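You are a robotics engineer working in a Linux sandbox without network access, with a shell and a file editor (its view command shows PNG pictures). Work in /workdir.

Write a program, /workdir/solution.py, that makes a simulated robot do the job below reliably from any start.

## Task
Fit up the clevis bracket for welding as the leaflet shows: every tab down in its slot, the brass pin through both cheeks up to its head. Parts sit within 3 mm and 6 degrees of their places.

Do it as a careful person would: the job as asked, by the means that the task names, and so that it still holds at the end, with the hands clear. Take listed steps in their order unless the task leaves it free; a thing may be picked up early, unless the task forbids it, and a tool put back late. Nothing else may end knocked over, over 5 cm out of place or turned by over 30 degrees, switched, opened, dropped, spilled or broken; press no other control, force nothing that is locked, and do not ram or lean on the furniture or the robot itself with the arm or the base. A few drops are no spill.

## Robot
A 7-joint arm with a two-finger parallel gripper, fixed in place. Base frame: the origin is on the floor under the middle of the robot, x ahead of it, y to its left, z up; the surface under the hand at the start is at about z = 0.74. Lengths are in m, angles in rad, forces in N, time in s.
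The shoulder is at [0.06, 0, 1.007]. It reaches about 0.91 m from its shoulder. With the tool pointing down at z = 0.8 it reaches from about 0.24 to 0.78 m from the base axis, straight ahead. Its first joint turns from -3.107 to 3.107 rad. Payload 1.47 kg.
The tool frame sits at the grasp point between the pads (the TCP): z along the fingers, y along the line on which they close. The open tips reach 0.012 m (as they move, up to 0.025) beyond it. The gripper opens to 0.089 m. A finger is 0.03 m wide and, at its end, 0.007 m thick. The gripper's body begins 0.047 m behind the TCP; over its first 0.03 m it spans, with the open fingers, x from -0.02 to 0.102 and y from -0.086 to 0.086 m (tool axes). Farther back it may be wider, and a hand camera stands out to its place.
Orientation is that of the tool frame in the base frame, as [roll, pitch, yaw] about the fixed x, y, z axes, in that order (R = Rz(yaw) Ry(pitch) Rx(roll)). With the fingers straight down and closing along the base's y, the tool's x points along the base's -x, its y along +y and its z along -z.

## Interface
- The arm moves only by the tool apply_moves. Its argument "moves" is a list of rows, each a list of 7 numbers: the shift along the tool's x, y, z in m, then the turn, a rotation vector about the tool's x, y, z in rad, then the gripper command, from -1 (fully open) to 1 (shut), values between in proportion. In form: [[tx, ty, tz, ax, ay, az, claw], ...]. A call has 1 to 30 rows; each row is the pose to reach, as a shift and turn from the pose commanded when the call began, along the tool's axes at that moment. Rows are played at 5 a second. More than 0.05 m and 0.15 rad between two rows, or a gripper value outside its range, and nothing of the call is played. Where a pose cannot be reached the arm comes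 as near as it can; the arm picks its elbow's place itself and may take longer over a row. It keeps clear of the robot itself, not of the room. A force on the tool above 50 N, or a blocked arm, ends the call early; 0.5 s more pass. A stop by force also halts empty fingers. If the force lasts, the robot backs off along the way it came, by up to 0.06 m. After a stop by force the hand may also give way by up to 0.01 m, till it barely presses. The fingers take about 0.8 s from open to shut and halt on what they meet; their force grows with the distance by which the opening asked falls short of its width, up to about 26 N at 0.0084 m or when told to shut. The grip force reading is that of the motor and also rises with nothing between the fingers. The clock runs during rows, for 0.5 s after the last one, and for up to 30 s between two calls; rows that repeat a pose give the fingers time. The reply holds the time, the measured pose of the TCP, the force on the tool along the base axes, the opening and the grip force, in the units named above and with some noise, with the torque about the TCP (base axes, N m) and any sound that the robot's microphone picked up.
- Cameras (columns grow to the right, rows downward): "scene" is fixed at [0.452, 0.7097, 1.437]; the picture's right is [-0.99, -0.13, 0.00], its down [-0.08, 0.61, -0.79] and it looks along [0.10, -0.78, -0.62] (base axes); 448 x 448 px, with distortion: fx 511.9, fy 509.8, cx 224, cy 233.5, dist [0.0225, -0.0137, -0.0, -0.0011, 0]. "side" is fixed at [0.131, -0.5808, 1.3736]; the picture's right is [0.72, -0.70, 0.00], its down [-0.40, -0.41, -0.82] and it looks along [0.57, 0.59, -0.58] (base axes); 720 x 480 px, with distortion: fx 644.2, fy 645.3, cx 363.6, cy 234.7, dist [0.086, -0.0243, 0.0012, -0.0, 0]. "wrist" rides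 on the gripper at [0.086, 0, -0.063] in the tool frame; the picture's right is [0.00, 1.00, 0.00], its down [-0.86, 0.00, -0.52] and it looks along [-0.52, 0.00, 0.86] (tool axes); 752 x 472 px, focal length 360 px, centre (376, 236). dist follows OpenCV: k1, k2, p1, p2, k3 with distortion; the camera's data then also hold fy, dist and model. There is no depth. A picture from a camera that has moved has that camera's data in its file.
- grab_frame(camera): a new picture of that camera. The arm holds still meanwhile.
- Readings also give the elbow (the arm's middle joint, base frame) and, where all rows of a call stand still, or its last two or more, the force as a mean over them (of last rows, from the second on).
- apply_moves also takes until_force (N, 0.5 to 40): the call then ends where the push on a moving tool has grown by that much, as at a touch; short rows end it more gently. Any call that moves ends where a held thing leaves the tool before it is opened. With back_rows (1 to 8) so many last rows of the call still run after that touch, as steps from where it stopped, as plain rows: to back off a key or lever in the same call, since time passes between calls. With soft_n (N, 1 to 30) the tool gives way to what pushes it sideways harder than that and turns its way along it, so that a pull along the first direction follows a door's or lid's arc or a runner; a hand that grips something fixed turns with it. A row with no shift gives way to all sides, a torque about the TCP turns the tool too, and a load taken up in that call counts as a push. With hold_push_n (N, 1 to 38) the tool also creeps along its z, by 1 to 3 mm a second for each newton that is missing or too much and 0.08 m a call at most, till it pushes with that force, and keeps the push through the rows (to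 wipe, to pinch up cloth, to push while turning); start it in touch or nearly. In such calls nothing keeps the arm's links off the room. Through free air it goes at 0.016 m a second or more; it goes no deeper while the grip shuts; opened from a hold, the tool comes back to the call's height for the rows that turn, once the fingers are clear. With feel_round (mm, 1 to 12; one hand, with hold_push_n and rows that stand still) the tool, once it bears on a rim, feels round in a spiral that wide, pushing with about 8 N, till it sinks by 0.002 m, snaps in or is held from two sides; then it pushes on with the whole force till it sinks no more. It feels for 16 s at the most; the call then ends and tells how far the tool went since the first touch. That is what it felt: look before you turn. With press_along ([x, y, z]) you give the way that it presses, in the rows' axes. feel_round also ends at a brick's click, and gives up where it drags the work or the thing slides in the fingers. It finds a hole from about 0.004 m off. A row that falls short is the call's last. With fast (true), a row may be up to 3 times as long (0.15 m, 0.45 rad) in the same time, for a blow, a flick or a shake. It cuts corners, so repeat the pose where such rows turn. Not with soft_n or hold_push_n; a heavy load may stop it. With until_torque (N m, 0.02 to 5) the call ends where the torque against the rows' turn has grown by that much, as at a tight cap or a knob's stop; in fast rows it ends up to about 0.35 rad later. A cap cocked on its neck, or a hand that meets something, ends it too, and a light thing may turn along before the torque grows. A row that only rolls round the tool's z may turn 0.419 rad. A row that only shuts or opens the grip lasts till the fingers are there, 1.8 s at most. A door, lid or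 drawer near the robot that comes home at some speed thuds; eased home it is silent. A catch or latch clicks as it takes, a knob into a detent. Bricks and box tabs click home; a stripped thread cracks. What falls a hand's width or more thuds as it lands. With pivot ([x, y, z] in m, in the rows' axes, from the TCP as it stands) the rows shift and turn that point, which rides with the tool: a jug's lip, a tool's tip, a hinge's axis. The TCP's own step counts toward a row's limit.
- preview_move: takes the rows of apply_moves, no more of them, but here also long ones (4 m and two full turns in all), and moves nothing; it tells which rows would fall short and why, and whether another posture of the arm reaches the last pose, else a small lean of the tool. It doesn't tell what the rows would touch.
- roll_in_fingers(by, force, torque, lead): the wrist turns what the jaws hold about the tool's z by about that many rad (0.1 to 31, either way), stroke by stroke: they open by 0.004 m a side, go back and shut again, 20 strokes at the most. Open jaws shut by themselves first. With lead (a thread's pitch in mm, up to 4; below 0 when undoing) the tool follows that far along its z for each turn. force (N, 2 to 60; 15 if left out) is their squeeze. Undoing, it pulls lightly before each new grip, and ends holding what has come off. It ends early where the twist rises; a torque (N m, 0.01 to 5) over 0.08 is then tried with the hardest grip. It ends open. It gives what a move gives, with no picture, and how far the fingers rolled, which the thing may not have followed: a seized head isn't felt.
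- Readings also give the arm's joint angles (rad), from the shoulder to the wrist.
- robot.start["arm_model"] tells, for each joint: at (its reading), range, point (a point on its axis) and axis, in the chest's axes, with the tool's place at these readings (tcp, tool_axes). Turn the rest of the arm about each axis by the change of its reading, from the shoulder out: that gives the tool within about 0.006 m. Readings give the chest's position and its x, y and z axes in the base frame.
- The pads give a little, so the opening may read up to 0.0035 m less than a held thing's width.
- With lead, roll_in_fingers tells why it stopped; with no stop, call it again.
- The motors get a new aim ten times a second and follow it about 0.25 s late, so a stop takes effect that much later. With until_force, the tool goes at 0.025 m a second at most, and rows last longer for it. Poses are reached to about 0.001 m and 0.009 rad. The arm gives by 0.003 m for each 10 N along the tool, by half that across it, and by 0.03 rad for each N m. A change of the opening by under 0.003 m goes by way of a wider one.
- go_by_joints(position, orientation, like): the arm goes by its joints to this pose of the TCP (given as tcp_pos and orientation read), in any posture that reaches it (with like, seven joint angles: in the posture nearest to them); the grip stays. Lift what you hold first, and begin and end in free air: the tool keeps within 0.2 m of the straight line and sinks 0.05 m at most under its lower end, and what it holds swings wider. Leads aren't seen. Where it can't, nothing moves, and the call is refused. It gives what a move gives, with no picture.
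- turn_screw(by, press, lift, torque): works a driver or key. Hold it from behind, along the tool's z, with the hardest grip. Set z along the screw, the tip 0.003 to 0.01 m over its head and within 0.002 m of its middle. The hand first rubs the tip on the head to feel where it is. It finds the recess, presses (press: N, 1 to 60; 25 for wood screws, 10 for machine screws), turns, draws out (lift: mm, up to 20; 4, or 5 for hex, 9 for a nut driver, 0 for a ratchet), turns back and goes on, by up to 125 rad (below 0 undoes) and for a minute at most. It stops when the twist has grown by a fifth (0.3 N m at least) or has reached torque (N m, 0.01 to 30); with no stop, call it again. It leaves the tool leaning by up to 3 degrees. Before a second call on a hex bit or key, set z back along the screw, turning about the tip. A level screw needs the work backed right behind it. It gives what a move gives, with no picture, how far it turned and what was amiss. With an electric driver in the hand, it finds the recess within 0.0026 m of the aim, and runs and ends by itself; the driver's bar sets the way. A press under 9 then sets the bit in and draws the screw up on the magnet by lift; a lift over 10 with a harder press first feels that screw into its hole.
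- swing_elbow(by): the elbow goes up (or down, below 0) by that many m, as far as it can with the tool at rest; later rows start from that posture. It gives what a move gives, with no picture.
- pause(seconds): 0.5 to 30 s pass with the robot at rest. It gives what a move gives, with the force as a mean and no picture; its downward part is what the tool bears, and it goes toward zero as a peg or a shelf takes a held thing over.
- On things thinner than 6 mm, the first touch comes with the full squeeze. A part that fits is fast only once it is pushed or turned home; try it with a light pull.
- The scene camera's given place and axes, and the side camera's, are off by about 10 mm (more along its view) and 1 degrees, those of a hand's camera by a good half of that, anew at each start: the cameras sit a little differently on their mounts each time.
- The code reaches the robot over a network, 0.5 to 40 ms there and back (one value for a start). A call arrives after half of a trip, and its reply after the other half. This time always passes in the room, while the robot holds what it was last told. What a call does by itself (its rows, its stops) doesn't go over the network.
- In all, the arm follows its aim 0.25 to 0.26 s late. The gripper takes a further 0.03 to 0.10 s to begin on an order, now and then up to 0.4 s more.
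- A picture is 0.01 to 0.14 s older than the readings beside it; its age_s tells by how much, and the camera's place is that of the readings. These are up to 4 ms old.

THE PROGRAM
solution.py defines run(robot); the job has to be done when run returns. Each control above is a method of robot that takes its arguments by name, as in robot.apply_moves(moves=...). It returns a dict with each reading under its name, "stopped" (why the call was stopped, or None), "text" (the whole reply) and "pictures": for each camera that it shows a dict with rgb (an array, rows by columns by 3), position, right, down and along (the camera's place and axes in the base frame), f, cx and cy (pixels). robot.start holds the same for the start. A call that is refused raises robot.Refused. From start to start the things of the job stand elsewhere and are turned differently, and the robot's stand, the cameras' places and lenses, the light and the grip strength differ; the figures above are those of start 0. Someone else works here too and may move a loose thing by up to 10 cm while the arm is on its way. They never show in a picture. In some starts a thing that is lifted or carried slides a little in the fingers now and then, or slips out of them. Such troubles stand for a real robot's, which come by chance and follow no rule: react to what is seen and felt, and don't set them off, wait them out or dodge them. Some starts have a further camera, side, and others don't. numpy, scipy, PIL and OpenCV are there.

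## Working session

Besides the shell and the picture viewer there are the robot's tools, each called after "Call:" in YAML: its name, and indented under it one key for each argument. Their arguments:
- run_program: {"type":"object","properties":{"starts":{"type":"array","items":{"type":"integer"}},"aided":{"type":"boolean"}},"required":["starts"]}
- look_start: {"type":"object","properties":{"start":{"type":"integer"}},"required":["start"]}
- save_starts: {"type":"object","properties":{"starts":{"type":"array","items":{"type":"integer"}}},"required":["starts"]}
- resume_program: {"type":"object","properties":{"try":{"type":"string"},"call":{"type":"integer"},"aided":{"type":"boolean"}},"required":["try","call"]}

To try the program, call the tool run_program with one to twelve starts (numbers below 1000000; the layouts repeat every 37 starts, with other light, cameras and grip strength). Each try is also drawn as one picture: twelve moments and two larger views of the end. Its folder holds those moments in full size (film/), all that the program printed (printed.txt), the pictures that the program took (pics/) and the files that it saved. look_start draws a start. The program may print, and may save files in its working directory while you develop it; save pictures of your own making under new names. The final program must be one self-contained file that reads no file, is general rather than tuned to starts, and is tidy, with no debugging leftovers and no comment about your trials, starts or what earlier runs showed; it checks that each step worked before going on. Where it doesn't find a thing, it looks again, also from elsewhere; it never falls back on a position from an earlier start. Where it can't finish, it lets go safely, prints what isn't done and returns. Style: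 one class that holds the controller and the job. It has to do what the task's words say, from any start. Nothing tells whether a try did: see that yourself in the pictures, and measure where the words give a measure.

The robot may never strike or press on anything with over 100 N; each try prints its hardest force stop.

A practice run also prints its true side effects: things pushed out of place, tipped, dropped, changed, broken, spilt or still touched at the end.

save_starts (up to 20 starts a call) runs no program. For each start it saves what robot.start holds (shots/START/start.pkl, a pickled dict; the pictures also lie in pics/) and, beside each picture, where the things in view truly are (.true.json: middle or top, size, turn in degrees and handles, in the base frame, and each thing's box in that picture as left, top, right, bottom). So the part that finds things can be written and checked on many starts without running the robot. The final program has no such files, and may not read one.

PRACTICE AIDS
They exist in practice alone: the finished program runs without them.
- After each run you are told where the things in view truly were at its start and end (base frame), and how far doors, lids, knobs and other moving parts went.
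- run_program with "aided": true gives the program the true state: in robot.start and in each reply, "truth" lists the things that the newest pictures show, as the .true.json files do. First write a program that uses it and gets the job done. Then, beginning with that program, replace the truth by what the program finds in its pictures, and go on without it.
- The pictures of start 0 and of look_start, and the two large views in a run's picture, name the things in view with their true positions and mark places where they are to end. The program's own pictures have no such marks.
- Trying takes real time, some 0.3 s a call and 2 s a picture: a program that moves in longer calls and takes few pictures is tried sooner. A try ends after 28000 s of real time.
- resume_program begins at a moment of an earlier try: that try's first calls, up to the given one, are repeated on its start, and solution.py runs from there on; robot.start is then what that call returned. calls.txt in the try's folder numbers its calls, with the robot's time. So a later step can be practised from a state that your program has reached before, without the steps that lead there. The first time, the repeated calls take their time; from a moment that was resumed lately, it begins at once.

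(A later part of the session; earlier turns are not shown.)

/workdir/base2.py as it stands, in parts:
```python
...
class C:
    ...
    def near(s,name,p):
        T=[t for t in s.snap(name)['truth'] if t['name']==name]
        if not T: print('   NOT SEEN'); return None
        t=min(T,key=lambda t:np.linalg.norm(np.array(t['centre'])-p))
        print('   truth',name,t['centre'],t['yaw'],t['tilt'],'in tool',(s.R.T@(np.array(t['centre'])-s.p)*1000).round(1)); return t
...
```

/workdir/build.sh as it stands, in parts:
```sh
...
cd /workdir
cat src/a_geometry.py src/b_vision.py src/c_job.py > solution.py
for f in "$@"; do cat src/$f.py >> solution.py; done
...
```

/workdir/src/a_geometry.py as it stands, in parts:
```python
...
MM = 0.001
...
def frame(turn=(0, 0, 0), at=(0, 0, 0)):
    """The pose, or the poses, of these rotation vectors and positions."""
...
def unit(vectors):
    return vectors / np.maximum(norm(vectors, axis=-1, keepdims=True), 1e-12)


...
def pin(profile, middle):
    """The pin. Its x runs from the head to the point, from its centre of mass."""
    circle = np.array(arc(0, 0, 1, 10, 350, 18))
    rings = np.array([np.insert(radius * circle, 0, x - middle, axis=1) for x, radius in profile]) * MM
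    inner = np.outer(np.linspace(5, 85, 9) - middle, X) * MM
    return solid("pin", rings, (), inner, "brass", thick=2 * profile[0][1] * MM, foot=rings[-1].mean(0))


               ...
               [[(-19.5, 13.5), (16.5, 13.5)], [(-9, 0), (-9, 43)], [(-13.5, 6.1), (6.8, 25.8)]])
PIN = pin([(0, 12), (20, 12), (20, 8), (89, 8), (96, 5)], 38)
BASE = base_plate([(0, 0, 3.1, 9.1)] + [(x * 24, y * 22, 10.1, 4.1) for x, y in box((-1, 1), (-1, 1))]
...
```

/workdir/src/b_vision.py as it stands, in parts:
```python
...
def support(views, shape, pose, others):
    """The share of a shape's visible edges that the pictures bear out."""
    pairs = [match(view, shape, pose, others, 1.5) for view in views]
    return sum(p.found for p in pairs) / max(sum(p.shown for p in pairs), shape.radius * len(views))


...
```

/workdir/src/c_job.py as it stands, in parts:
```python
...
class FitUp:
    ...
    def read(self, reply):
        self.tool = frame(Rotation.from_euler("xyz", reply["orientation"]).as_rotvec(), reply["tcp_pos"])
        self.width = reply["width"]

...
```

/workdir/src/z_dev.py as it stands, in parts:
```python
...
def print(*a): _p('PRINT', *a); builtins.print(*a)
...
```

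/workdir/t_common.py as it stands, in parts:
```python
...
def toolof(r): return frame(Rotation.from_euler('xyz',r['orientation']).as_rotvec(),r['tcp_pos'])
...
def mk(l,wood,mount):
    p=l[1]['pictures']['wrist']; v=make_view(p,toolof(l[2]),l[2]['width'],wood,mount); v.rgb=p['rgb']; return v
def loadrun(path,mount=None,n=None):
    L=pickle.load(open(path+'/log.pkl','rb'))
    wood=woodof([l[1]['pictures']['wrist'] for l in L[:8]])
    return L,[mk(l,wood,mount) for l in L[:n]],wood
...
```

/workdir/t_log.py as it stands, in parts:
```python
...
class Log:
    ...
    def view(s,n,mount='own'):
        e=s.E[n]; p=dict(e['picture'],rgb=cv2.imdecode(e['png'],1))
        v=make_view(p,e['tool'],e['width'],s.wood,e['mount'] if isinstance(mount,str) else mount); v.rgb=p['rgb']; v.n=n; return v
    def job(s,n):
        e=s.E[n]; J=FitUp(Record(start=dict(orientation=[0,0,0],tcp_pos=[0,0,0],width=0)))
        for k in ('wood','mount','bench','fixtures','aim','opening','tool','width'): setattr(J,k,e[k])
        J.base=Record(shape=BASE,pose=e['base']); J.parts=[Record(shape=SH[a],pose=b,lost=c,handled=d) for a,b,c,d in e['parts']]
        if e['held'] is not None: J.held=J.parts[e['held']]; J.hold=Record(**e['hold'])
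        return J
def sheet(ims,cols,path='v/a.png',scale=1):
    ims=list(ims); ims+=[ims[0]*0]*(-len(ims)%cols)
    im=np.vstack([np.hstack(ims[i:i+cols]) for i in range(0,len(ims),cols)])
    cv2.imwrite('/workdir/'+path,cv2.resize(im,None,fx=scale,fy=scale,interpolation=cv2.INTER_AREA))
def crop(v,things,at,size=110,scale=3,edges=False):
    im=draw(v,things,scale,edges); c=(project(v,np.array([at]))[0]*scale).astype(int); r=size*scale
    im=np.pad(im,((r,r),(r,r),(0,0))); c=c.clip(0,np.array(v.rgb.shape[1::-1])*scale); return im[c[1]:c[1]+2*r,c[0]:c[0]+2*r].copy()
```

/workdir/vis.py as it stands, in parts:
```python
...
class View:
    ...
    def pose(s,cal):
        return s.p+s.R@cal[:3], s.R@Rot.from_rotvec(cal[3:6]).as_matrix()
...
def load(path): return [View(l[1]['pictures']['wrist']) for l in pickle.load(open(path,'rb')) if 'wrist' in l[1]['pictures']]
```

View /workdir/runs/015_start0/film.png

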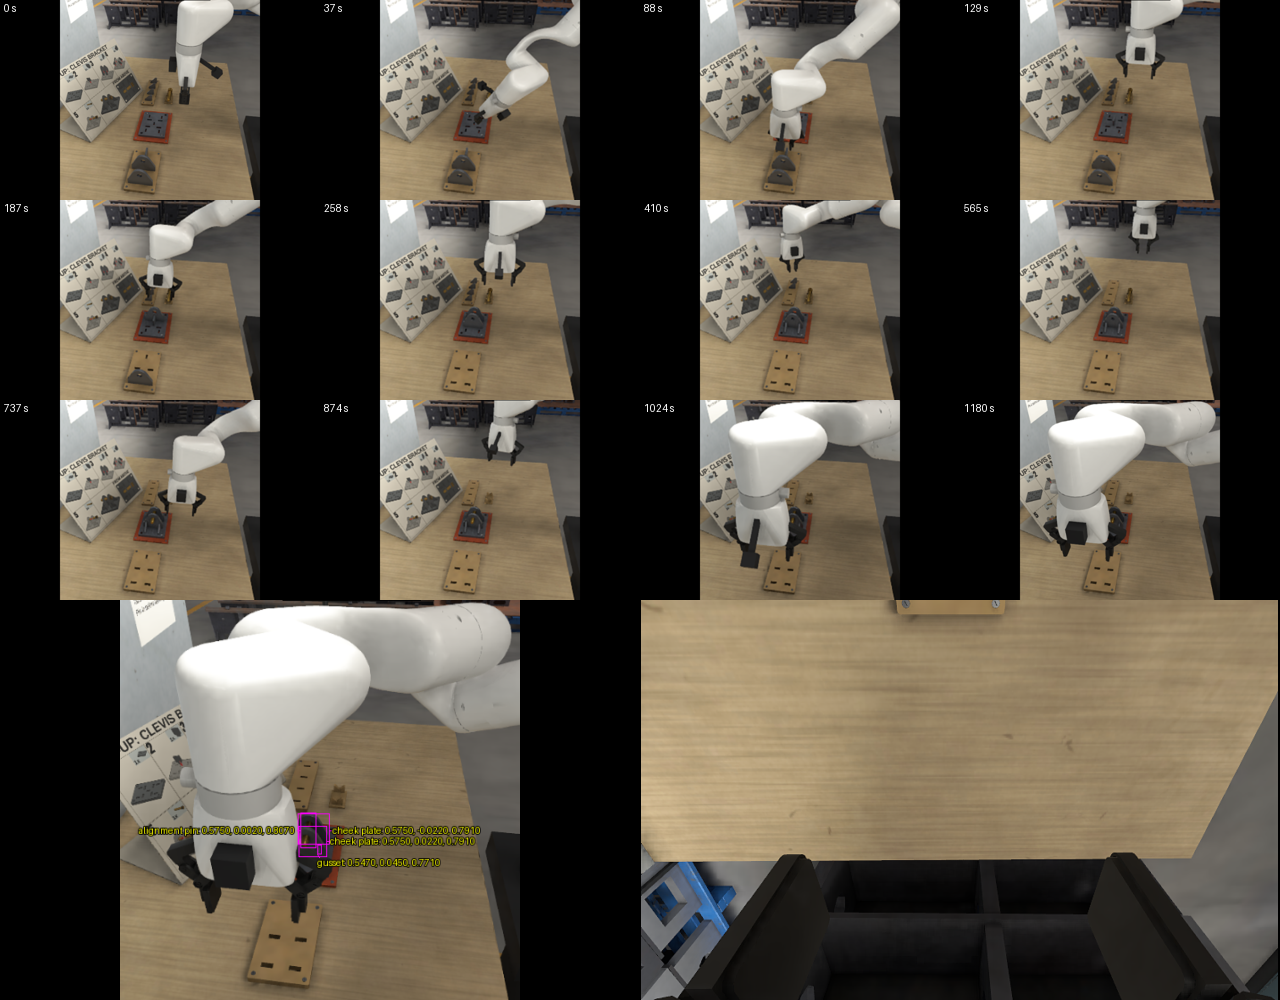

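```bash
cd /workdir && cat > t20.py <<'EOF'
from t_log import *
L=Log('015_start0')
ims=[]
for n in (86,87,88,89,90,94):
    v=L.view(n); J=L.job(n); pin=J.parts[-1]
    ims.append(crop(v,[pin],pin.pose[:3,3],size=100,scale=3))
sheet(ims,3,scale=0.8)
EOF
python3 t20.py; awk '/FIND pin/{f=1} f' runs/015_start0/dbg.txt | cut -c1-200 | sed -n 91,112p
```

```text
   SLID False pic 95 [0. 0. 0.] [-0.  0.  0.]
      truth [0.434, -0.092, 0.809] 178.0 90 est-true [ 0.2  1.3 -1.4]
  c371 t698 n15 [ 0.574 -0.136  0.82   1.57  -0.     0.   ] e[ 0.3  0.4 -0.1] w[-2. -4. -0.] F[-0.3, 0.2, -1.8] q[-0.2  0.1  0.8  1.2] 0.0231 
  c372 t699 n2 [ 0.574 -0.124  0.82   1.57  -0.     0.   ] e[-0.3  0.4  0.1] w[-2. -2. -0.] F[0.2, -0.1, -1.4] q[-0.2  0.1  0.8  1.3] 0.0231 until_force=8 
  c373 t700 n2 [ 0.574 -0.124  0.82   1.57  -0.     0.   ] e[ 0.8 -0.4  0.5] w[-2. -4. -0.] F[1.0, -0.2, -1.0] q[-0.2  0.1  0.8  1.3] 0.0231 
  c374 t702 n2 [ 0.574 -0.123  0.82   1.57  -0.     0.   ] e[ 0.7 -0.1 -0.1] w[-2. -4. -0.] F[0.2, -0.2, -1.5] q[-0.2  0.1  0.8  1.3] 0.0231 
  c375 t706 n9 [ 0.574 -0.037  0.82   1.57  -0.     0.   ] e[ 0.2 -1.6 -0.7] w[-5. -6. -4.] F[1.6, -2.9, -1.6] q[-0.2  0.1  0.7  1.4] 0.0231 until_force=15 
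   INSERT True foot [ 0.   3.6 -1.4]
  c376 t707 n3 [ 0.574 -0.037  0.82   1.57  -0.     0.   ] e[ 0.8 -0.4 -0.8] w[ 2. -6. -4.] F[1.3, -2.3, 0.4] q[-0.2  0.1  0.7  1.4] 0.0324 
  c377 t709 n5 [ 0.573 -0.037  0.865  1.57  -0.     0.   ] e[ 0.4 -0.4 -0.2] w[ 3. -4. -4.] F[0.6, -0.5, -0.1] q[-0.2  0.1  0.9  1.5] 0.0327 until_force=10 
FIND pin lost=False c377
  c378 t711 n4 [ 0.554 -0.018  0.892  1.564  0.     0.   ] e[ 0.4  1.2 -1.3] w[0. 2. 2.] F[-0.8, 0.2, -0.6] q[-0.2  0.   0.9  1.5] 0.0327 
  c379 t712 n3 [ 0.554 -0.018  0.892  1.564  0.     0.   ] e[ 0.5  0.8 -1.4] w[2. 2. 0.] F[0.1, 0.6, 0.1] q[-0.2  0.   0.9  1.5] 0.0887 
  c381 t715 n7 [0.465 0.053 0.892 1.564 0.    0.   ] e[ 0.2 -0.4  0.4] w[0. 2. 2.] F[0.8, 0.8, 0.4] q[-0.1 -0.   0.9  1.7] 0.0887 
  c384 t722 n30 [0.554 0.01  0.892 4.705 0.    0.   ] e[ 0.6 -0.2 -0.3] w[0. 2. 0.] F[0.2, 0.2, -0.5] q[-0.1  0.   0.9 -1.6] 0.0887 
      fit pin 0.63 [574.5  -7.2 806.2] [90.2  0.  -1.1] from first 3.8mm views [96, 97, 98]
   found rel [ 0.1 -7.9 48.6] [90.3  0.  -1.1] cpu 2.7
      truth [0.575, 0.002, 0.807] 180.0 90 est-true [-0.5  0.8 -0.6]
  c386 t727 n9 [0.48  0.01  1.01  4.705 0.    0.   ] e[-0.7 -0.4 -0.6] w[ 0.  2. -2.] F[-0.6, 0.4, 0.2] q[-0.1 -0.   1.2 -1.5] 0.0887 
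  c388 t730 n9 [0.554 0.015 0.892 4.714 0.    0.   ] e[ 0.3 -0.3  0.3] w[-2.  4. -1.] F[-0.5, 0.5, -0.4] q[-0.1  0.   0.9 -1.6] 0.0887 
  c391 t737 n30 [0.464 0.057 0.892 1.572 0.    0.   ] e[-0.3 -0.1 -0.3] w[ 2. -2.  3.] F[-0.8, -0.2, -0.4] q[-0.  -0.   0.9  1.7] 0.0887 
  c393 t739 n7 [ 0.554 -0.013  0.892  1.572  0.     0.   ] e[-0.9 -1.   0.4] w[ 2. -2.  3.] F[1.1, -0.2, 0.1] q[-0.1  0.   0.9  1.5] 0.0887 
```

View /workdir/v/a.png

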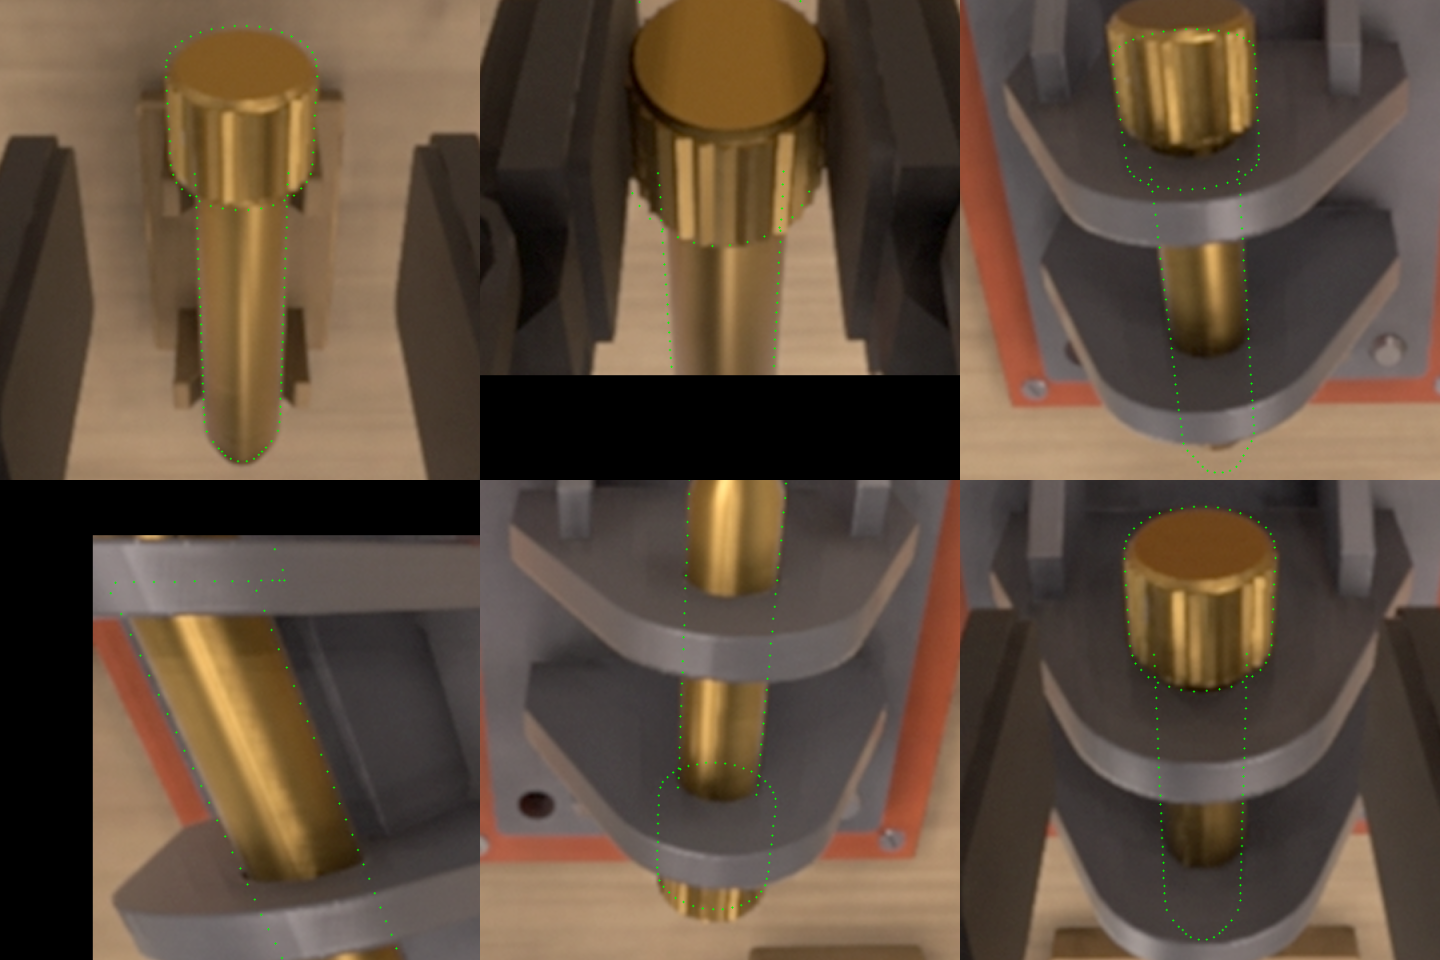

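```bash
cd /workdir && grep -v '^  c[0-9]' runs/015_start17/dbg.txt | grep -A4 -B3 'SLID True' | cut -c1-200; cat > t20.py <<'EOF'
from t_log import *
L=Log('015_start17')
ims=[]
for n in (68,69,77,78):
    v=L.view(n); J=L.job(n); p=J.held
    if p is None: print(n,'none'); continue
    ims.append(crop(v,[p],(J.tool@frame(at=Z*.015))[:3,3],size=110,scale=3,edges=True))
sheet(ims,2,scale=1)
for run,ns in (('015_start0',None),('015_start17',None)):
    L=Log(run); print(run,len(L.E))
EOF
python3 t20.py; cat slips.py | head -30; grep -v '^  c[0-9]' runs/015_start0/dbg.txt | tail -32 | head -12 | cut -c1-200
```

```text
   pregrasp belief 0.97 pic 67
   PICKED [0.5 0.  0.2] [-0.   0.  -0.2]
PLAN gusset pick [ 0.736 -0.232  0.809  3.13   0.035  0.004] put [0.647 0.05  0.795 1.57  0.037 0.   ] width 0.006 cost 0.50 0 room 0.0 7.3 cpu 0.0
   SLID True pic 68 [-1.4  0.1 -0.2] [0.  0.  2.8]
      truth [0.535, 0.045, 0.801] -90.0 0 est-true [-0.1  1.2 -1.2]
PLAN gusset pick [ 0.535  0.038  0.826  1.573  0.036 -0.002] put [0.647 0.05  0.795 1.57  0.086 0.   ] width 0.006 cost 0.50 0 room 8.9 5.6 cpu 0.0
   SLID False pic 69 [0. 0. 0.] [-0.  0. -0.]
      truth [0.535, 0.044, 0.802] -90.0 3 est-true [ 0.3  0.6 -1.8]
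--
   pregrasp belief 0.31 pic 76
   PICKED [-0.6  0.   0.1] [-0.  0. -0.]
PLAN pin pick [ 0.63  -0.157  0.796  1.571  0.005 -0.   ] put [ 0.675  0.057  0.819  1.57  -0.     0.   ] width 0.024 cost 0.00 0 room 8.2 2.9 cpu 0.0
   SLID True pic 77 [ -1.7   0.  -11.1] [ 0.   0.  23.2]
      truth [0.535, 0.008, 0.809] 173.0 90 est-true [ -0.1  -0.9 -17.3]
PRINT Setback: the hand has no room to handle the pin.
FIND pin lost=True c300
      fit pin 0.81 [535.1  -2.3 749.8] [89.6  0.   3.1] from first 1.1mm views [78, 79, 80, 81]
78 none
015_start0 203
015_start17 134
import re,glob,sys
for f in sorted(glob.glob('runs/010_*/dbg.txt')+glob.glob('runs/009_*/printed.txt')):
    out=[]
    for blk in open(f).read().split('== ')[1:]:
        T=re.findall(r'truth .*\] (\S+) (\S+) in tool \[(.*)\]',blk)
        v=[[float(x) for x in t[2].split()]+[int(t[1])] for t in T]
        n=4 if blk[0]!='p' else 3
        if len(v)>n and 'DROPPED' not in blk:
            d=[round(a-b,1) for a,b in zip(v[n],v[1])]
            if max(map(abs,d[:3]))>1.6 or abs(d[3])>2: out.append((blk[0],d))
        if 'after feel' in blk: out.append(blk[0]+'feel')
    print(f[5:16],out)
      fit pin 0.64 [574.6  -7.  806.1] [90.1  0.  -0.7] from first 0.6mm views [99, 100, 101]
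FIND web lost=False c458
      fit web 0.49 [ 710.3 -174.   740.1] [-110.1    5.   -97.3] from first 11.8mm views [131, 132, 133]
      fit web 0.41 [ 729.  -147.8  763.1] [ 76.1  17.4 -95.7] from first 104.4mm views [134, 135, 136, 137]
      fit web 0.42 [ 729.2 -146.8  761.8] [ 75.   18.5 -95. ] from first 1.7mm views [138, 139, 140]
      fit web 0.00 [617.  -48.1 760.7] [ 87.4 -12.8   8.9] from first 2.1mm views [141, 142, 143, 144]
   found rel [ 140.2 -163.6  -17.1] [-110.4    5.1 -100.3] cpu 19.7
      truth [0.575, 0.0, 0.769] -90.0 0 est-true [ 138.5 -165.4  -28.1]
PRINT Setback: the web wasn't found.
FIND web lost=True c508
      fit web 0.46 [766.1 -61.8 796.7] [-115.8   -9.6  115.9] from first 34.8mm views [153, 154, 155, 156]
      fit web 0.28 [766.2 -61.6 795.7] [-115.8  -10.4  115.9] from first 1.0mm views [157, 158, 159]
```

View /workdir/v/a.png

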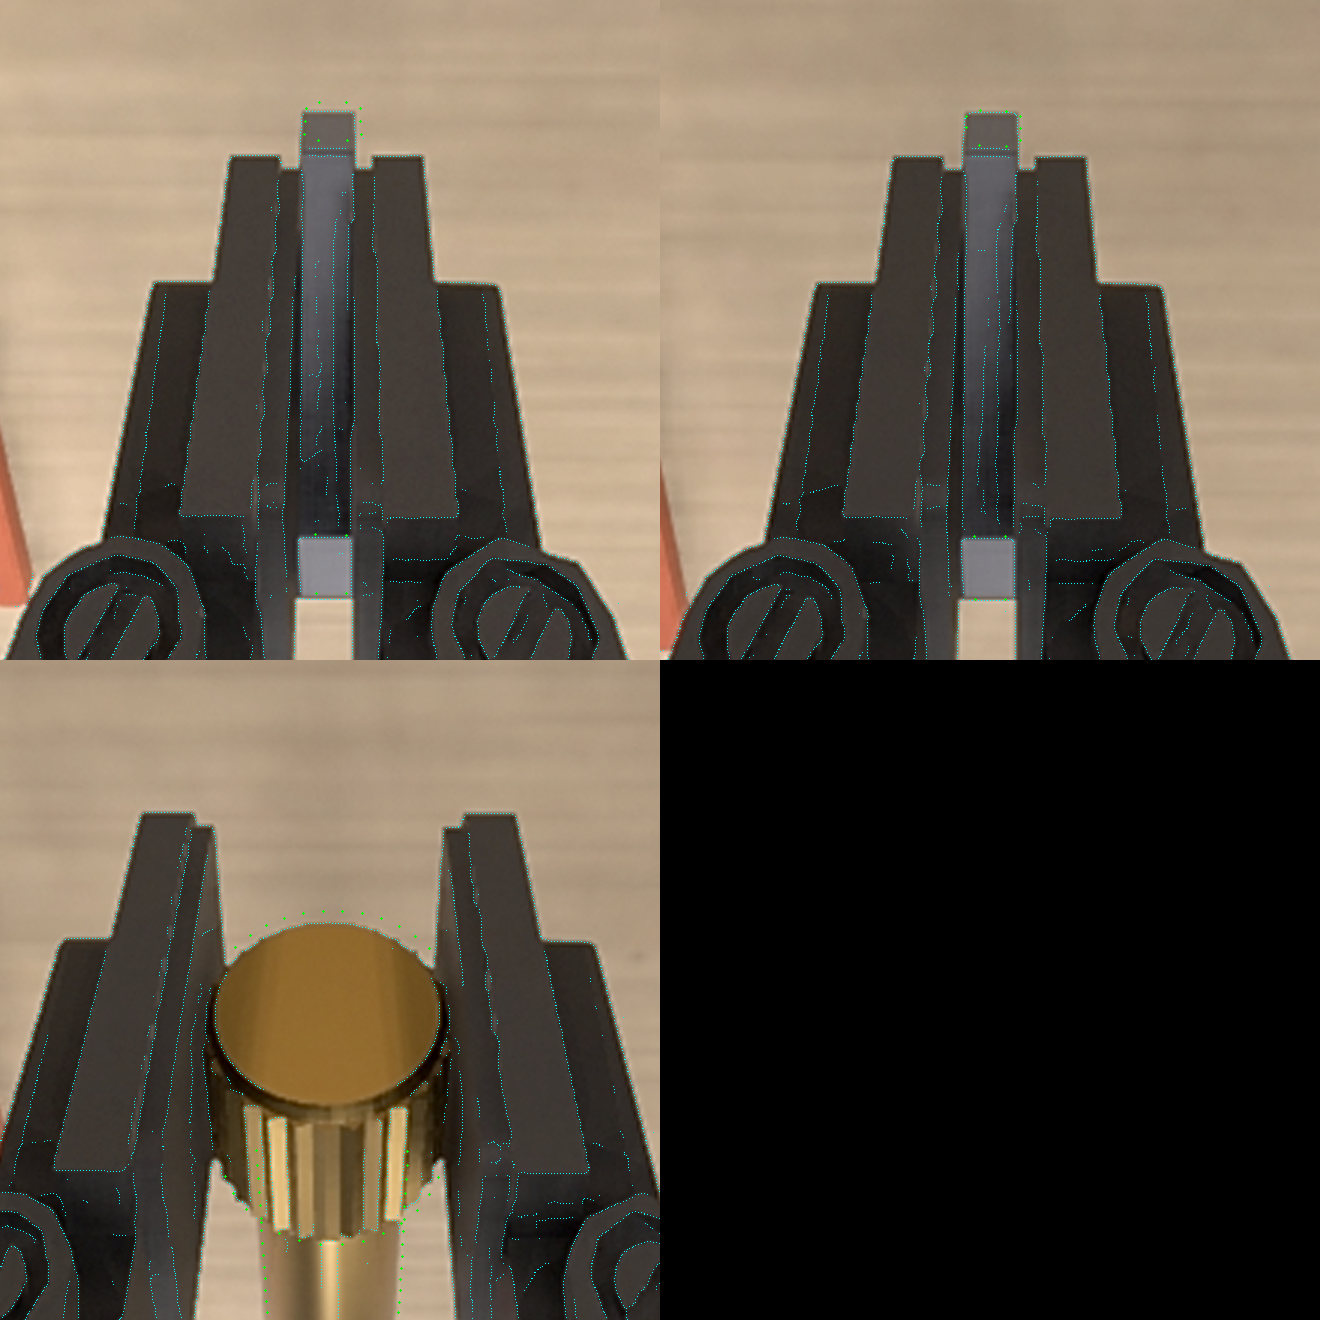

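```bash
cd /workdir && python3 slips.py; python3 - <<'EOF'
import pickle,glob
for f in sorted(glob.glob('/workdir/runs/0[01]*/log.pkl')):
    if '009' in f or '010' in f:
        L=pickle.load(open(f,'rb')); print(f[14:26],len(L),[ (i,l[0]) for i,l in enumerate(L)][-6:])
EOF
sed -n 1,200p baseline.py | head -90
```

```text
009_start1/ [('c', [-0.3, -0.6, 7.9, 0]), 'cfeel', ('g', [-0.3, -0.2, 3.4, 1]), 'gfeel', 'gfeel', 'gfeel']
009_start10 []
009_start13 []
009_start2/ [('c', [-0.1, 1.0, 5.9, 0]), 'cfeel']
009_start3/ []
009_start9/ []
010_start11 ['cfeel', 'cfeel']
010_start12 []
010_start14 []
010_start39 [('g', [-0.3, 0.0, 4.6, 1]), 'gfeel', ('g', [-1.3, -0.7, 12.8, 7]), 'gfeel', 'gfeel']
010_start4/ ['cfeel']
010_start5/ []
010_start50 []
010_start6/ ['cfeel', 'cfeel']
010_start7/ []
010_start8/ ['gfeel']
009_start1/l 48 [(42, 'gusset'), (43, 'alignment pin'), (44, 'alignment pin'), (45, 'alignment pin'), (46, 'alignment pin'), (47, 'alignment pin')]
009_start10/ 48 [(42, 'gusset'), (43, 'alignment pin'), (44, 'alignment pin'), (45, 'alignment pin'), (46, 'alignment pin'), (47, 'alignment pin')]
009_start13/ 19 [(13, 'cheek plate'), (14, 'cheek plate'), (15, 'cheek plate'), (16, 'cheek plate'), (17, 'x'), (18, 'x')]
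009_start2/l 19 [(13, 'cheek plate'), (14, 'cheek plate'), (15, 'cheek plate'), (16, 'cheek plate'), (17, 'x'), (18, 'x')]
009_start3/l 48 [(42, 'gusset'), (43, 'alignment pin'), (44, 'alignment pin'), (45, 'alignment pin'), (46, 'alignment pin'), (47, 'alignment pin')]
009_start9/l 48 [(42, 'gusset'), (43, 'alignment pin'), (44, 'alignment pin'), (45, 'alignment pin'), (46, 'alignment pin'), (47, 'alignment pin')]
010_start11/ 48 [(42, 'gusset'), (43, 'alignment pin'), (44, 'alignment pin'), (45, 'alignment pin'), (46, 'alignment pin'), (47, 'alignment pin')]
010_start12/ 48 [(42, 'gusset'), (43, 'alignment pin'), (44, 'alignment pin'), (45, 'alignment pin'), (46, 'alignment pin'), (47, 'alignment pin')]
010_start14/ 48 [(42, 'gusset'), (43, 'alignment pin'), (44, 'alignment pin'), (45, 'alignment pin'), (46, 'alignment pin'), (47, 'alignment pin')]
010_start39/ 48 [(42, 'gusset'), (43, 'alignment pin'), (44, 'alignment pin'), (45, 'alignment pin'), (46, 'alignment pin'), (47, 'alignment pin')]
010_start4/l 48 [(42, 'gusset'), (43, 'alignment pin'), (44, 'alignment pin'), (45, 'alignment pin'), (46, 'alignment pin'), (47, 'alignment pin')]
010_start5/l 31 [(25, 'gusset'), (26, 'gusset'), (27, 'gusset'), (28, 'gusset'), (29, 'x'), (30, 'gusset')]
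010_start50/ 48 [(42, 'gusset'), (43, 'alignment pin'), (44, 'alignment pin'), (45, 'alignment pin'), (46, 'alignment pin'), (47, 'alignment pin')]
010_start6/l 48 [(42, 'gusset'), (43, 'alignment pin'), (44, 'alignment pin'), (45, 'alignment pin'), (46, 'alignment pin'), (47, 'alignment pin')]
010_start7/l 48 [(42, 'gusset'), (43, 'alignment pin'), (44, 'alignment pin'), (45, 'alignment pin'), (46, 'alignment pin'), (47, 'alignment pin')]
010_start8/l 48 [(42, 'gusset'), (43, 'alignment pin'), (44, 'alignment pin'), (45, 'alignment pin'), (46, 'alignment pin'), (47, 'alignment pin')]
import numpy as np, pickle
from scipy.spatial.transform import Rotation as Rot
H=np.pi/2
def Rdown(yaw=0,tilt=0,roll=0):
    return Rot.from_euler('z',yaw).as_matrix()@np.diag([-1.,1,-1])@Rot.from_euler('yx',[tilt,roll]).as_matrix()
def claw(w): return float(np.clip(1-2*w/0.089,-1,1))
UP=np.array([0,0,1.])
class C:
    def __init__(s,robot):
        s.r=robot; s.take(robot.start); s.claw=-1; s.log=[]; s.cp=s.p; s.cR=s.R; s.yaw=0; s.tilt=0
    def take(s,o):
        s.last=o; s.p=np.array(o['tcp_pos']); s.R=Rot.from_euler('xyz',o['orientation']).as_matrix(); s.q=np.array(o['joint angles']); return o
    def move(s,p,yaw=None,tilt=None,step=0.03,hold=0,**k):
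        yaw=s.yaw if yaw is None else yaw; tilt=s.tilt if tilt is None else tilt; p=np.array(p,float)
        if abs(yaw-s.yaw)>2.5:
            s.move((s.cp+p)/2,(yaw+s.yaw)/2,(tilt+s.tilt)/2,step)
        n=int(max(1,np.ceil(np.linalg.norm(p-s.cp)/step),np.ceil(np.hypot(yaw-s.yaw,tilt-s.tilt)/0.12)))
        rows=[]
        for t in np.arange(1,n+1)/n:
            R=Rdown(s.yaw+t*(yaw-s.yaw),s.tilt+t*(tilt-s.tilt))
            rows.append([*(s.cR.T@(p-s.cp)*t),*Rot.from_matrix(s.cR.T@R).as_rotvec(),s.claw])
        rows+=rows[-1:]*hold
        s.take(s.r.apply_moves(moves=rows,**k))
        R=Rdown(yaw,tilt); e=s.p-p; w=Rot.from_matrix(s.R@R.T).as_rotvec()
        s.yaw,s.tilt=yaw,tilt
        if s.last['stopped'] or k.get('hold_push_n') or k.get('soft_n') or np.linalg.norm(e)>0.004: s.cp=s.p
        else: s.cp=p
        s.cR=R if np.linalg.norm(w)<0.02 and not k.get('hold_push_n') else s.R
        print(f"{s.last['time']:.0f} mv",np.round(p,4),'e',(e*1000).round(1),(w*1000).round(0),(s.last['stopped'] or '')[:60],s.last['force'],s.q[[0,2,3,6]].round(2),s.last['width'])
        ex=[l for l in s.last['text'].split('\n') if l.split(':')[0] not in ('time','tcp_pos','orientation','force','torque','width','gripper_force','joint angles','elbow','chest position','chest axes','mean force',"joints allow a turn about the tool's z of") and not l.startswith('stopped')]
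        if ex: print('     ',ex)
    def joints(s,p,yaw,like):
        R=Rdown(yaw); s.take(s.r.go_by_joints(position=list(p),orientation=list(Rot.from_matrix(R).as_euler('xyz')),like=like)); s.cp=np.array(p); s.cR=R; s.yaw=yaw; s.tilt=0
    def grip(s,claw,n=1):
        s.claw=claw; s.take(s.r.apply_moves(moves=[[0]*6+[claw]]*n)); print('grip',round(claw,2),s.last['width'],s.last['gripper_force'],s.last['force'],s.p)
    def snap(s,name,cam='wrist'):
        o=s.r.grab_frame(camera=cam); s.log.append((name,o,s.last)); return o
    def align(s,off,goal,n=3):
        for i in range(n):
            e=goal-(s.p+s.R@off)
            if np.linalg.norm(e[:2])<0.0004: break
            s.move(s.cp+[e[0],e[1],0],hold=1)
        print('   aligned',((goal-(s.p+s.R@off))*1000).round(2))
    def tilt_for(s,p,yaw):
        for t in np.arange(0,0.3,0.01):
            for sg in (1,-1):
                w=p-Rdown(yaw,sg*t)[:,2]*0.247-[0.06,0,1.007]
                if np.hypot(np.hypot(*w[:2])-0.076,w[2])<0.638: return sg*t
    def near(s,name,p):
        T=[t for t in s.snap(name)['truth'] if t['name']==name]
        if not T: print('   NOT SEEN'); return None
        t=min(T,key=lambda t:np.linalg.norm(np.array(t['centre'])-p))
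        print('   truth',name,t['centre'],t['yaw'],t['tilt'],'in tool',(s.R.T@(np.array(t['centre'])-s.p)*1000).round(1)); return t
    def plate(s,name,foot,u,gu,gz,yaw0,goal,yaw1):
        tcp=foot+np.array(u)*gu+UP*gz
        tilt=s.tilt_for(tcp+UP*.0,yaw0); print('==',name,'tilt',tilt)
        tcp=tcp-UP*0.05-Rdown(yaw0,tilt)[:,2]*0.025
        s.claw=claw(0.026)
        s.move([tcp[0]-.05,tcp[1],0.9],yaw0,tilt); s.move(tcp+UP*.045)
        s.near(name,foot)
        s.move(tcp,until_force=10)
        s.grip(1,2)
        off=s.R.T@(foot-s.p)
        s.near(name,foot)
        s.move(s.cp+UP*.015,until_force=20)
        s.move([s.cp[0]-.02,s.cp[1],max(0.86+gz,0.9)-.02])
        s.near(name,s.p)
        R=Rdown(yaw1,tilt); t=goal-R@off
        s.move([t[0],t[1],s.cp[2]],yaw1)
        s.near(name,s.p)
        if s.last['width']<0.003: print('DROPPED'); s.snap('x','scene'); s.snap('x','side'); return False
        out=np.array([0,0 if name[0]=='w' else np.sign(goal[1]-s.B[1])*.004,0]); s.move(t+UP*.05+out); s.move(t+UP*.016+out,until_force=8); s.move(t+UP*.012,hold=1)
        s.align(off,goal+UP*.012)
        s.near(name,s.p)
        s.move(s.cp-UP*.015,until_force=10)
        d=(s.p+s.R@off-goal); print('   foot',(d*1000).round(2))
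        if d[2]>0.001:
            s.move(s.cp,hold=3,hold_push_n=12,feel_round=4,press_along=list(s.R.T@-UP))
            d=(s.p+s.R@off-goal); print('   foot after feel',(d*1000).round(2))
        s.grip(claw(0.016),3)
        s.move(s.cp+UP*.05,until_force=10); t=s.near(name,goal)
        s.move([s.cp[0],s.cp[1],.9])
        return True
def run(robot):
    c=C(robot)
    c.joints([0.5,0.05,1.0],H,[0,0.1,0,1.9,0,1.2,1.57])
    T=[t for t in robot.start['truth']+c.snap('a')['truth'] if t['name']=='web plate']
    B=np.array(T[0]['centre'])*[1,1,0]+[-.0005,-.179+.0005,0.757]
    c.B=B; f=B-UP*.015; g=B-UP*.009
    try:
```

```bash
cd /workdir && ls -lt t*.py | head -6; for f in t9.py t10.py t11.py t12.py; do echo "## $f"; cat $f | cut -c1-260; done; sed -n 90,130p baseline.py
```

```text
-rw-r--r-- 1 agent agent  357 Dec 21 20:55 t20.py
-rw-r--r-- 1 agent agent  500 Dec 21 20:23 t12.py
-rw-r--r-- 1 agent agent 1135 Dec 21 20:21 t11.py
-rw-r--r-- 1 agent agent  518 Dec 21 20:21 t10.py
-rw-r--r-- 1 agent agent 1541 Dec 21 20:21 t_log.py
-rw-r--r-- 1 agent agent 1139 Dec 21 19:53 t9.py
## t9.py
from t8 import *
a=np.array([.5,.1,.9,2.,.3,-.2]); print(aim_of(tool_pose(a)),aim_of(tool_pose(np.array([a,a]))))
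ims=[]
for s in cal:
    J,V,L=fake(s); b=J.base.pose
    T=[t for l in L for t in l[1]['truth'] if 'leaf' in t['name']]
    x,y=np.mgrid[-.3:.5:.002,-.5:.5:.002]
    t=np.array([tint(v,'steel',np.dstack([x+b[0,3],y+b[1,3],x*0+J.bench])) for v in V])
    im=np.dstack([((t<-.3).sum(0)==0)*160*((t!=0).sum(0)>1),(t!=0).sum(0)*20,(t>0).sum(0)*20]).astype(np.uint8)
    px=lambda p:np.int32((p[:,:2]-b[:2,3]-(-.3,-.5))/.002)[:,::-1]
    for f in J.fixtures[1:]:
        p=f.points[f.points[:,2]<J.bench+.001]
        if len(p)>2: cv2.polylines(im,[cv2.convexHull(px(p))],True,(0,255,255),1)
    if T:
        c=np.array(T[0]['centre']); print(s,c[:2]-b[:2,3],T[0]['size'],T[0]['yaw'])
        R=frame(Z*np.radians(T[0]['yaw']),c); sz=np.array(T[0]['size'])/2
        cv2.polylines(im,[cv2.convexHull(px(apply(R,box((-sz[0],sz[0]),(-sz[1],sz[1]),(0,)))))],True,(255,255,255),1)
    ims.append(im)
cv2.imwrite('v/a.png',cv2.resize(np.vstack([np.hstack(ims[:4]),np.hstack(ims[4:])]),None,fx=.8,fy=.8,interpolation=cv2.INTER_AREA))
## t10.py
from t_log import *
cal=pickle.load(open('cal12.pkl','rb')); print(show(cal[0][0]),show(cal[0][1]))
L=Log('013_start0'); V=[L.view(n,L.E[15]['mount']) for n in range(9,15)]
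B=Record(shape=BASE,pose=L.E[15]['base'])
print([round(support([v],BASE,B.pose,[]),2) for v in V])
sheet([crop(v,[B],B.pose[:3,3],170,2) for v in V],3,scale=.8)
V=[L.view(n,cal[0][0]) for n in range(9,15)]
print([round(support([v],BASE,cal[0][1],[]),2) for v in V])
for n in range(9,15): print(L.E[n]['aim'].round(3),L.E[n]['picture']['age_s'])
## t11.py
from t_log import *
cal=pickle.load(open('cal12.pkl','rb')); rng=np.random.default_rng(0)
def polish(views,mount,base):
    def unpack(n):
        m=mount@frame(n[:3],n[3:6])
        for v in views: v.camera=v.nominal@m
        return m,base@frame(Z*n[6],n[7:])
    n=np.zeros(10)
    for reach in (6,4,3,2,1.5):
        b=unpack(n)[1]; pairs=[match(v,BASE,b,[],reach) for v in views]
        def f(n):
            b=unpack(n)[1]; return np.concatenate([misfit(v,b,p) for v,p in zip(views,pairs)])
        r=least_squares(f,n,loss='soft_l1',f_scale=.2,x_scale=MM); n=r.x
    m,b=unpack(n); return m,b,[round(float(np.sqrt(np.mean((misfit(v,b,p)/p.weight)**2))),2) if len(p.at) else None for v,p in zip(views,pairs)]
sets=[]
L=Log('013_start0'); sets.append(('new0',[L.view(n,cal[0][0]) for n in range(1,15)],*cal[0]))
for s in cal: sets.append((s,loadrun(f'runs/012_start{s}',cal[s][0],14)[1],*cal[s]))
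for s,V,m,b in sets:
    S=[v for v in V[:8] if lookup(v.free,*project(v,apply(b,BASE.inner)).T).mean()>.6]
    for name,vs in (('cal',V[8:]),('all',S+V[8:])):
        m2,b2,res=polish(vs,m,b); print(s,name,*show(m2),*show(b2),res)
## t12.py
from t_log import *
src=open('t11.py').read(); exec(src[src.index('cal=pickle'):src.index('sets=[]')])
for s in (0,7):
    L=Log(f'014_start{s}'); L.wood=loadrun(f'runs/012_start{s}',None,1)[2]
    V=[L.view(n,cal[s][0]) for n in range(1,22)]
    for k in range(3):
        m,b,res=polish(V[k::3],*cal[s]); print(s,k,*show(m),*show(b),res)
    print([(norm((V[i].nominal-V[i+1].nominal)[:3,3])*1000).round(2) for i in range(20) if i%3<2])
    print([L.E[n]['picture']['age_s'] for n in range(1,22)])
    try:
        if not c.plate('web plate',f+[0,.179,0],[0,1,0],0,.009+.012+.05,H,g,H): return
        for y,gy in ((.235,-.022),(.293,.022)):
            if not c.plate('cheek plate',f+[0,y,0],[1,0,0],0,.009+.042+.05,2*H,g+[0,gy,0],2*H): return
        for y,gx,gy in ((-.169,.028,.0455),(-.223,-.028,.0455),(-.277,.028,-.0455),(-.331,-.028,-.0455)):
            if not c.plate('gusset',f+[.0555,y,0],[1,0,0],.002,.009+.013+.05,0,g+[gx,gy,0],H if gy>0 else 3*H): return
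        print('== pin')
        pin=B+[-.045,-.212,.008]; tcp=pin+[0,-.0445,.013]
        c.claw=claw(.045)
        c.move([tcp[0],tcp[1],.9],3*H,0); c.move(tcp+UP*.05); c.near('alignment pin',pin)
        c.move(tcp,until_force=10); c.grip(1,2); off=c.R.T@(pin+[0,.048,0]-c.p); c.near('alignment pin',pin)
        c.move(c.cp+UP*.06); c.near('alignment pin',c.p)
        if c.last['width']<0.003: print('DROPPED'); return
        tip=B+[0,-.031,.05]
        c.move(tip-c.cR@off+[0,-.01,0]); c.move(tip-c.cR@off,hold=1); c.align(off,tip); c.near('alignment pin',c.p)
        c.move(c.cp+[0,.085,0],step=.005,until_force=15)
        print('   tip',((c.p+c.R@off-B)*1000).round(1))
        c.grip(claw(.032),3); c.move(c.cp+UP*.1); c.near('alignment pin',c.p)
    finally:
        pickle.dump(c.log,open('log.pkl','wb'))
```

```bash
cd /workdir && cat > t21.py <<'EOF'
from t_log import *
import glob
ims=[]
for f in sorted(glob.glob('runs/009_*/log.pkl')+glob.glob('runs/010_*/log.pkl')):
    L=pickle.load(open(f,'rb'))
    if len(L)<48: continue
    l=L[45]; im=l[1]['pictures']['wrist']['rgb'][...,::-1]
    ims.append(cv2.resize(im[250:472,300:452],None,fx=1.5,fy=1.5))
    T=[t for t in l[1]['truth'] if 'pin' in t['name']]
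    print(f[5:16],[ (np.round((inv(toolof(L[i][2]))@np.r_[t['centre'],1])[:3]*1000,1),t['tilt']) for i in (44,45,46) for t in L[i][1]['truth'] if 'pin' in t['name']])
sheet(ims,7)
EOF
python3 t21.py
```

```text
009_start1/ [(array([41.6,  0.2, 13.3]), 90), (array([41.5,  0.3, 12.6]), 90), (array([41.6, -0.5, 14.1]), 88)]
009_start10 [(array([44.8, -0.2, 11.8]), 90), (array([44.9,  0.1, 11.3]), 90), (array([44. , -0.1, 11.8]), 90)]
009_start3/ [(array([42.5,  0.3, 11.9]), 90), (array([42.4,  0.4, 11.4]), 89), (array([43.2,  0.2, 11.3]), 90)]
009_start9/ [(array([43.8,  0.5, 12. ]), 90), (array([43.6,  0.4, 11.7]), 89), (array([43.9,  0.3, 11.4]), 89)]
010_start11 [(array([40.7,  0.5, 16.1]), 89), (array([40.6,  0.2, 15.7]), 89), (array([41. ,  0.2, 15.1]), 90)]
010_start12 [(array([43.4, -0. , 10.8]), 90), (array([43.8, -0.3, 10.2]), 90), (array([43.9, -0.4, 10.8]), 90)]
010_start14 [(array([43.9, -0.1, 11.7]), 90), (array([43.6, -0.4, 11.8]), 90), (array([44.2,  0.7, 11.6]), 90)]
010_start39 [(array([44.4,  0.2, 12.1]), 90), (array([44.5,  0.4, 11.8]), 89), (array([44.5,  0.1, 11.6]), 89)]
010_start4/ [(array([43.5,  0.6, 10.7]), 89), (array([43.1,  0.7, 10.9]), 89), (array([43.1,  0.3, 11.3]), 89)]
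010_start50 [(array([46.2,  0.4, 11.1]), 90), (array([46. ,  0. , 11.3]), 90), (array([46.4, -0.4, 10.5]), 89)]
010_start6/ [(array([43.4,  0.1, 11.7]), 90), (array([43.3,  0.1, 11.6]), 90), (array([43.5,  0.2, 11.5]), 90)]
010_start7/ [(array([44.1,  0.1, 12.4]), 89), (array([44.8,  0.1, 12.2]), 89), (array([44.1, -0.2, 12.5]), 89)]
010_start8/ [(array([45.2,  0. , 10. ]), 89), (array([45.2,  0.9, 10.4]), 89), (array([44.9,  0.1, 10.8]), 89)]
```

View /workdir/v/a.png

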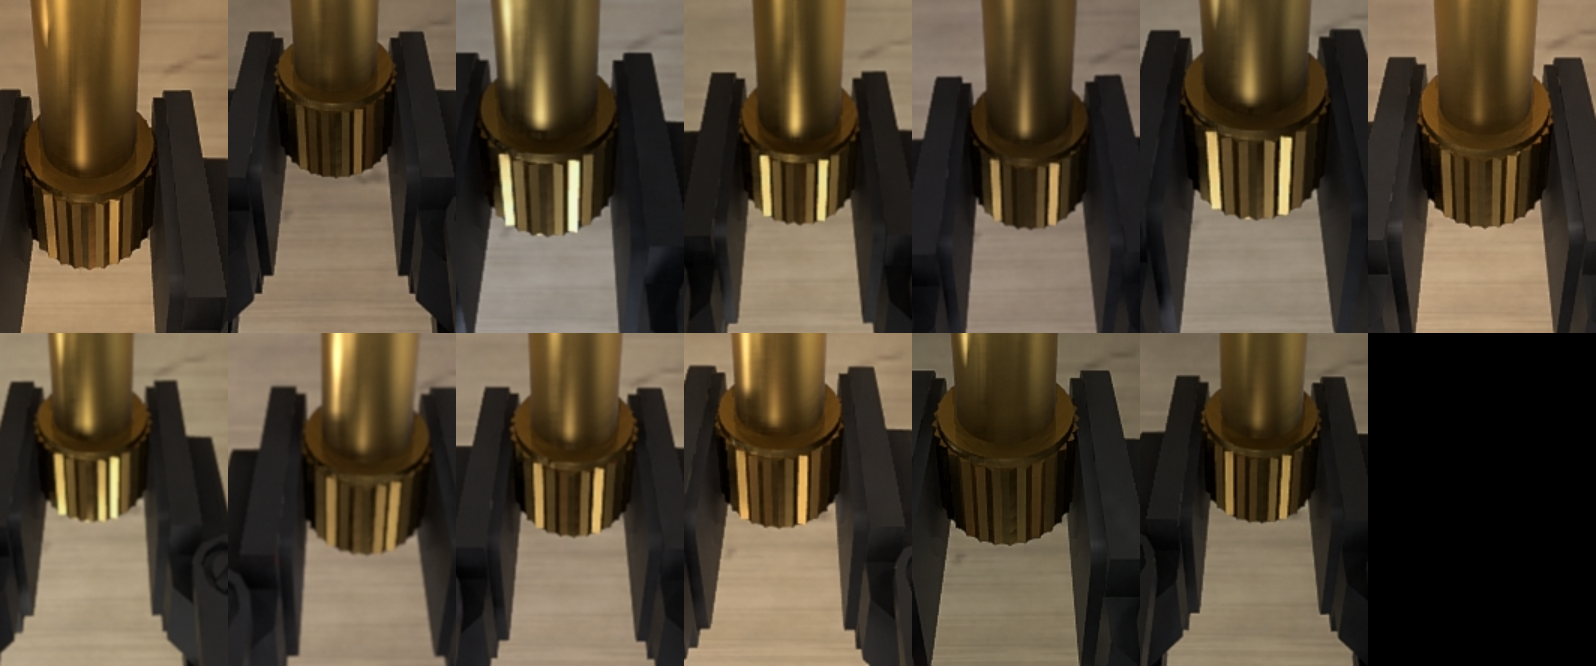

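```bash
cd /workdir && python3 - <<'EOF'
import re
s=open('src/a_geometry.py').read()
s=s.replace("PIN = pin([(0, 12), (20, 12), (20, 8), (89, 8), (96, 5)], 38)","PIN = pin([(0, 11), (1, 12), (19, 12), (20, 11), (20, 8), (89, 8), (96, 5)], 38)")
s=s.replace("thick=2 * profile[0][1] * MM","thick=2 * np.max(profile, axis=0)[1] * MM")
open('src/a_geometry.py','w').write(s)
EOF
cat > t22.py <<'EOF'
from t_log import *
import glob
cal=pickle.load(open('cal12.pkl','rb'))
def truepose(shape,t,tool,near=None):
    """pose from a truth record, for a part held roughly upright with its x in the tool's xz plane"""
    best=None
    for sg in (1,-1):
        x=sg*unit(tool[:3,0]*(1,1,0)); R=np.c_[x,np.cross(Z,x),Z]
        if near is not None and x@near[:3,0]<0: continue
        T=np.eye(4); T[:3,:3]=R; mid=(shape.corners.min(0)+shape.corners.max(0))/2
        T[:3,3]=np.array(t['centre'])-R@mid; return T
def cases():
    for run,s in (('009_start1',1),('009_start3',3),('010_start7',7),('010_start39',39),('010_start50',50)):
        L=pickle.load(open(f'runs/{run}/log.pkl','rb')); wood=loadrun(f'runs/012_start{s}',None,1)[2]; m,b=cal[s]
        B=np.array([round(b[0,3]/.025)*.025,round(b[1,3]/.025)*.025,.758]); bias=b[:3,3]-B
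        for i in (45,46):
            v=mk(L[i],wood,m); t=[t for t in L[i][1]['truth'] if 'pin' in t['name']][0]
            T=frame(at=bias)@truepose(PIN,t,v.tool); yield f'{run} {i} tilt {t["tilt"]}',v,PIN,T,b
    for run,n in (('015_start0',87),('015_start0',95),('015_start17',77)):
        L=Log(run); J=L.job(n); yield f'{run} {n}',L.view(n),PIN,J.held.pose,J.base.pose
if __name__=='__main__':
    ims=[]
    for name,v,sh,T,b in cases():
        ims.append(crop(v,[Record(shape=sh,pose=T)],(v.tool@frame(at=(.025,0,.012)))[:3,3],size=150,scale=2,edges=True)[:,150:450])
        print(name,round(support([v],sh,T,[]),2))
    sheet(ims[1:10:2]+ims[10:],4,scale=1.1)
EOF
python3 t22.py
```

```text
009_start1 45 tilt 90 0.46
009_start1 46 tilt 88 0.23
009_start3 45 tilt 89 0.35
009_start3 46 tilt 90 0.54
010_start7 45 tilt 89 0.57
010_start7 46 tilt 89 0.49
010_start39 45 tilt 89 0.61
010_start39 46 tilt 89 0.68
010_start50 45 tilt 90 0.66
010_start50 46 tilt 89 0.17
015_start0 87 0.03
015_start0 95 0.16
015_start17 77 0.24
```

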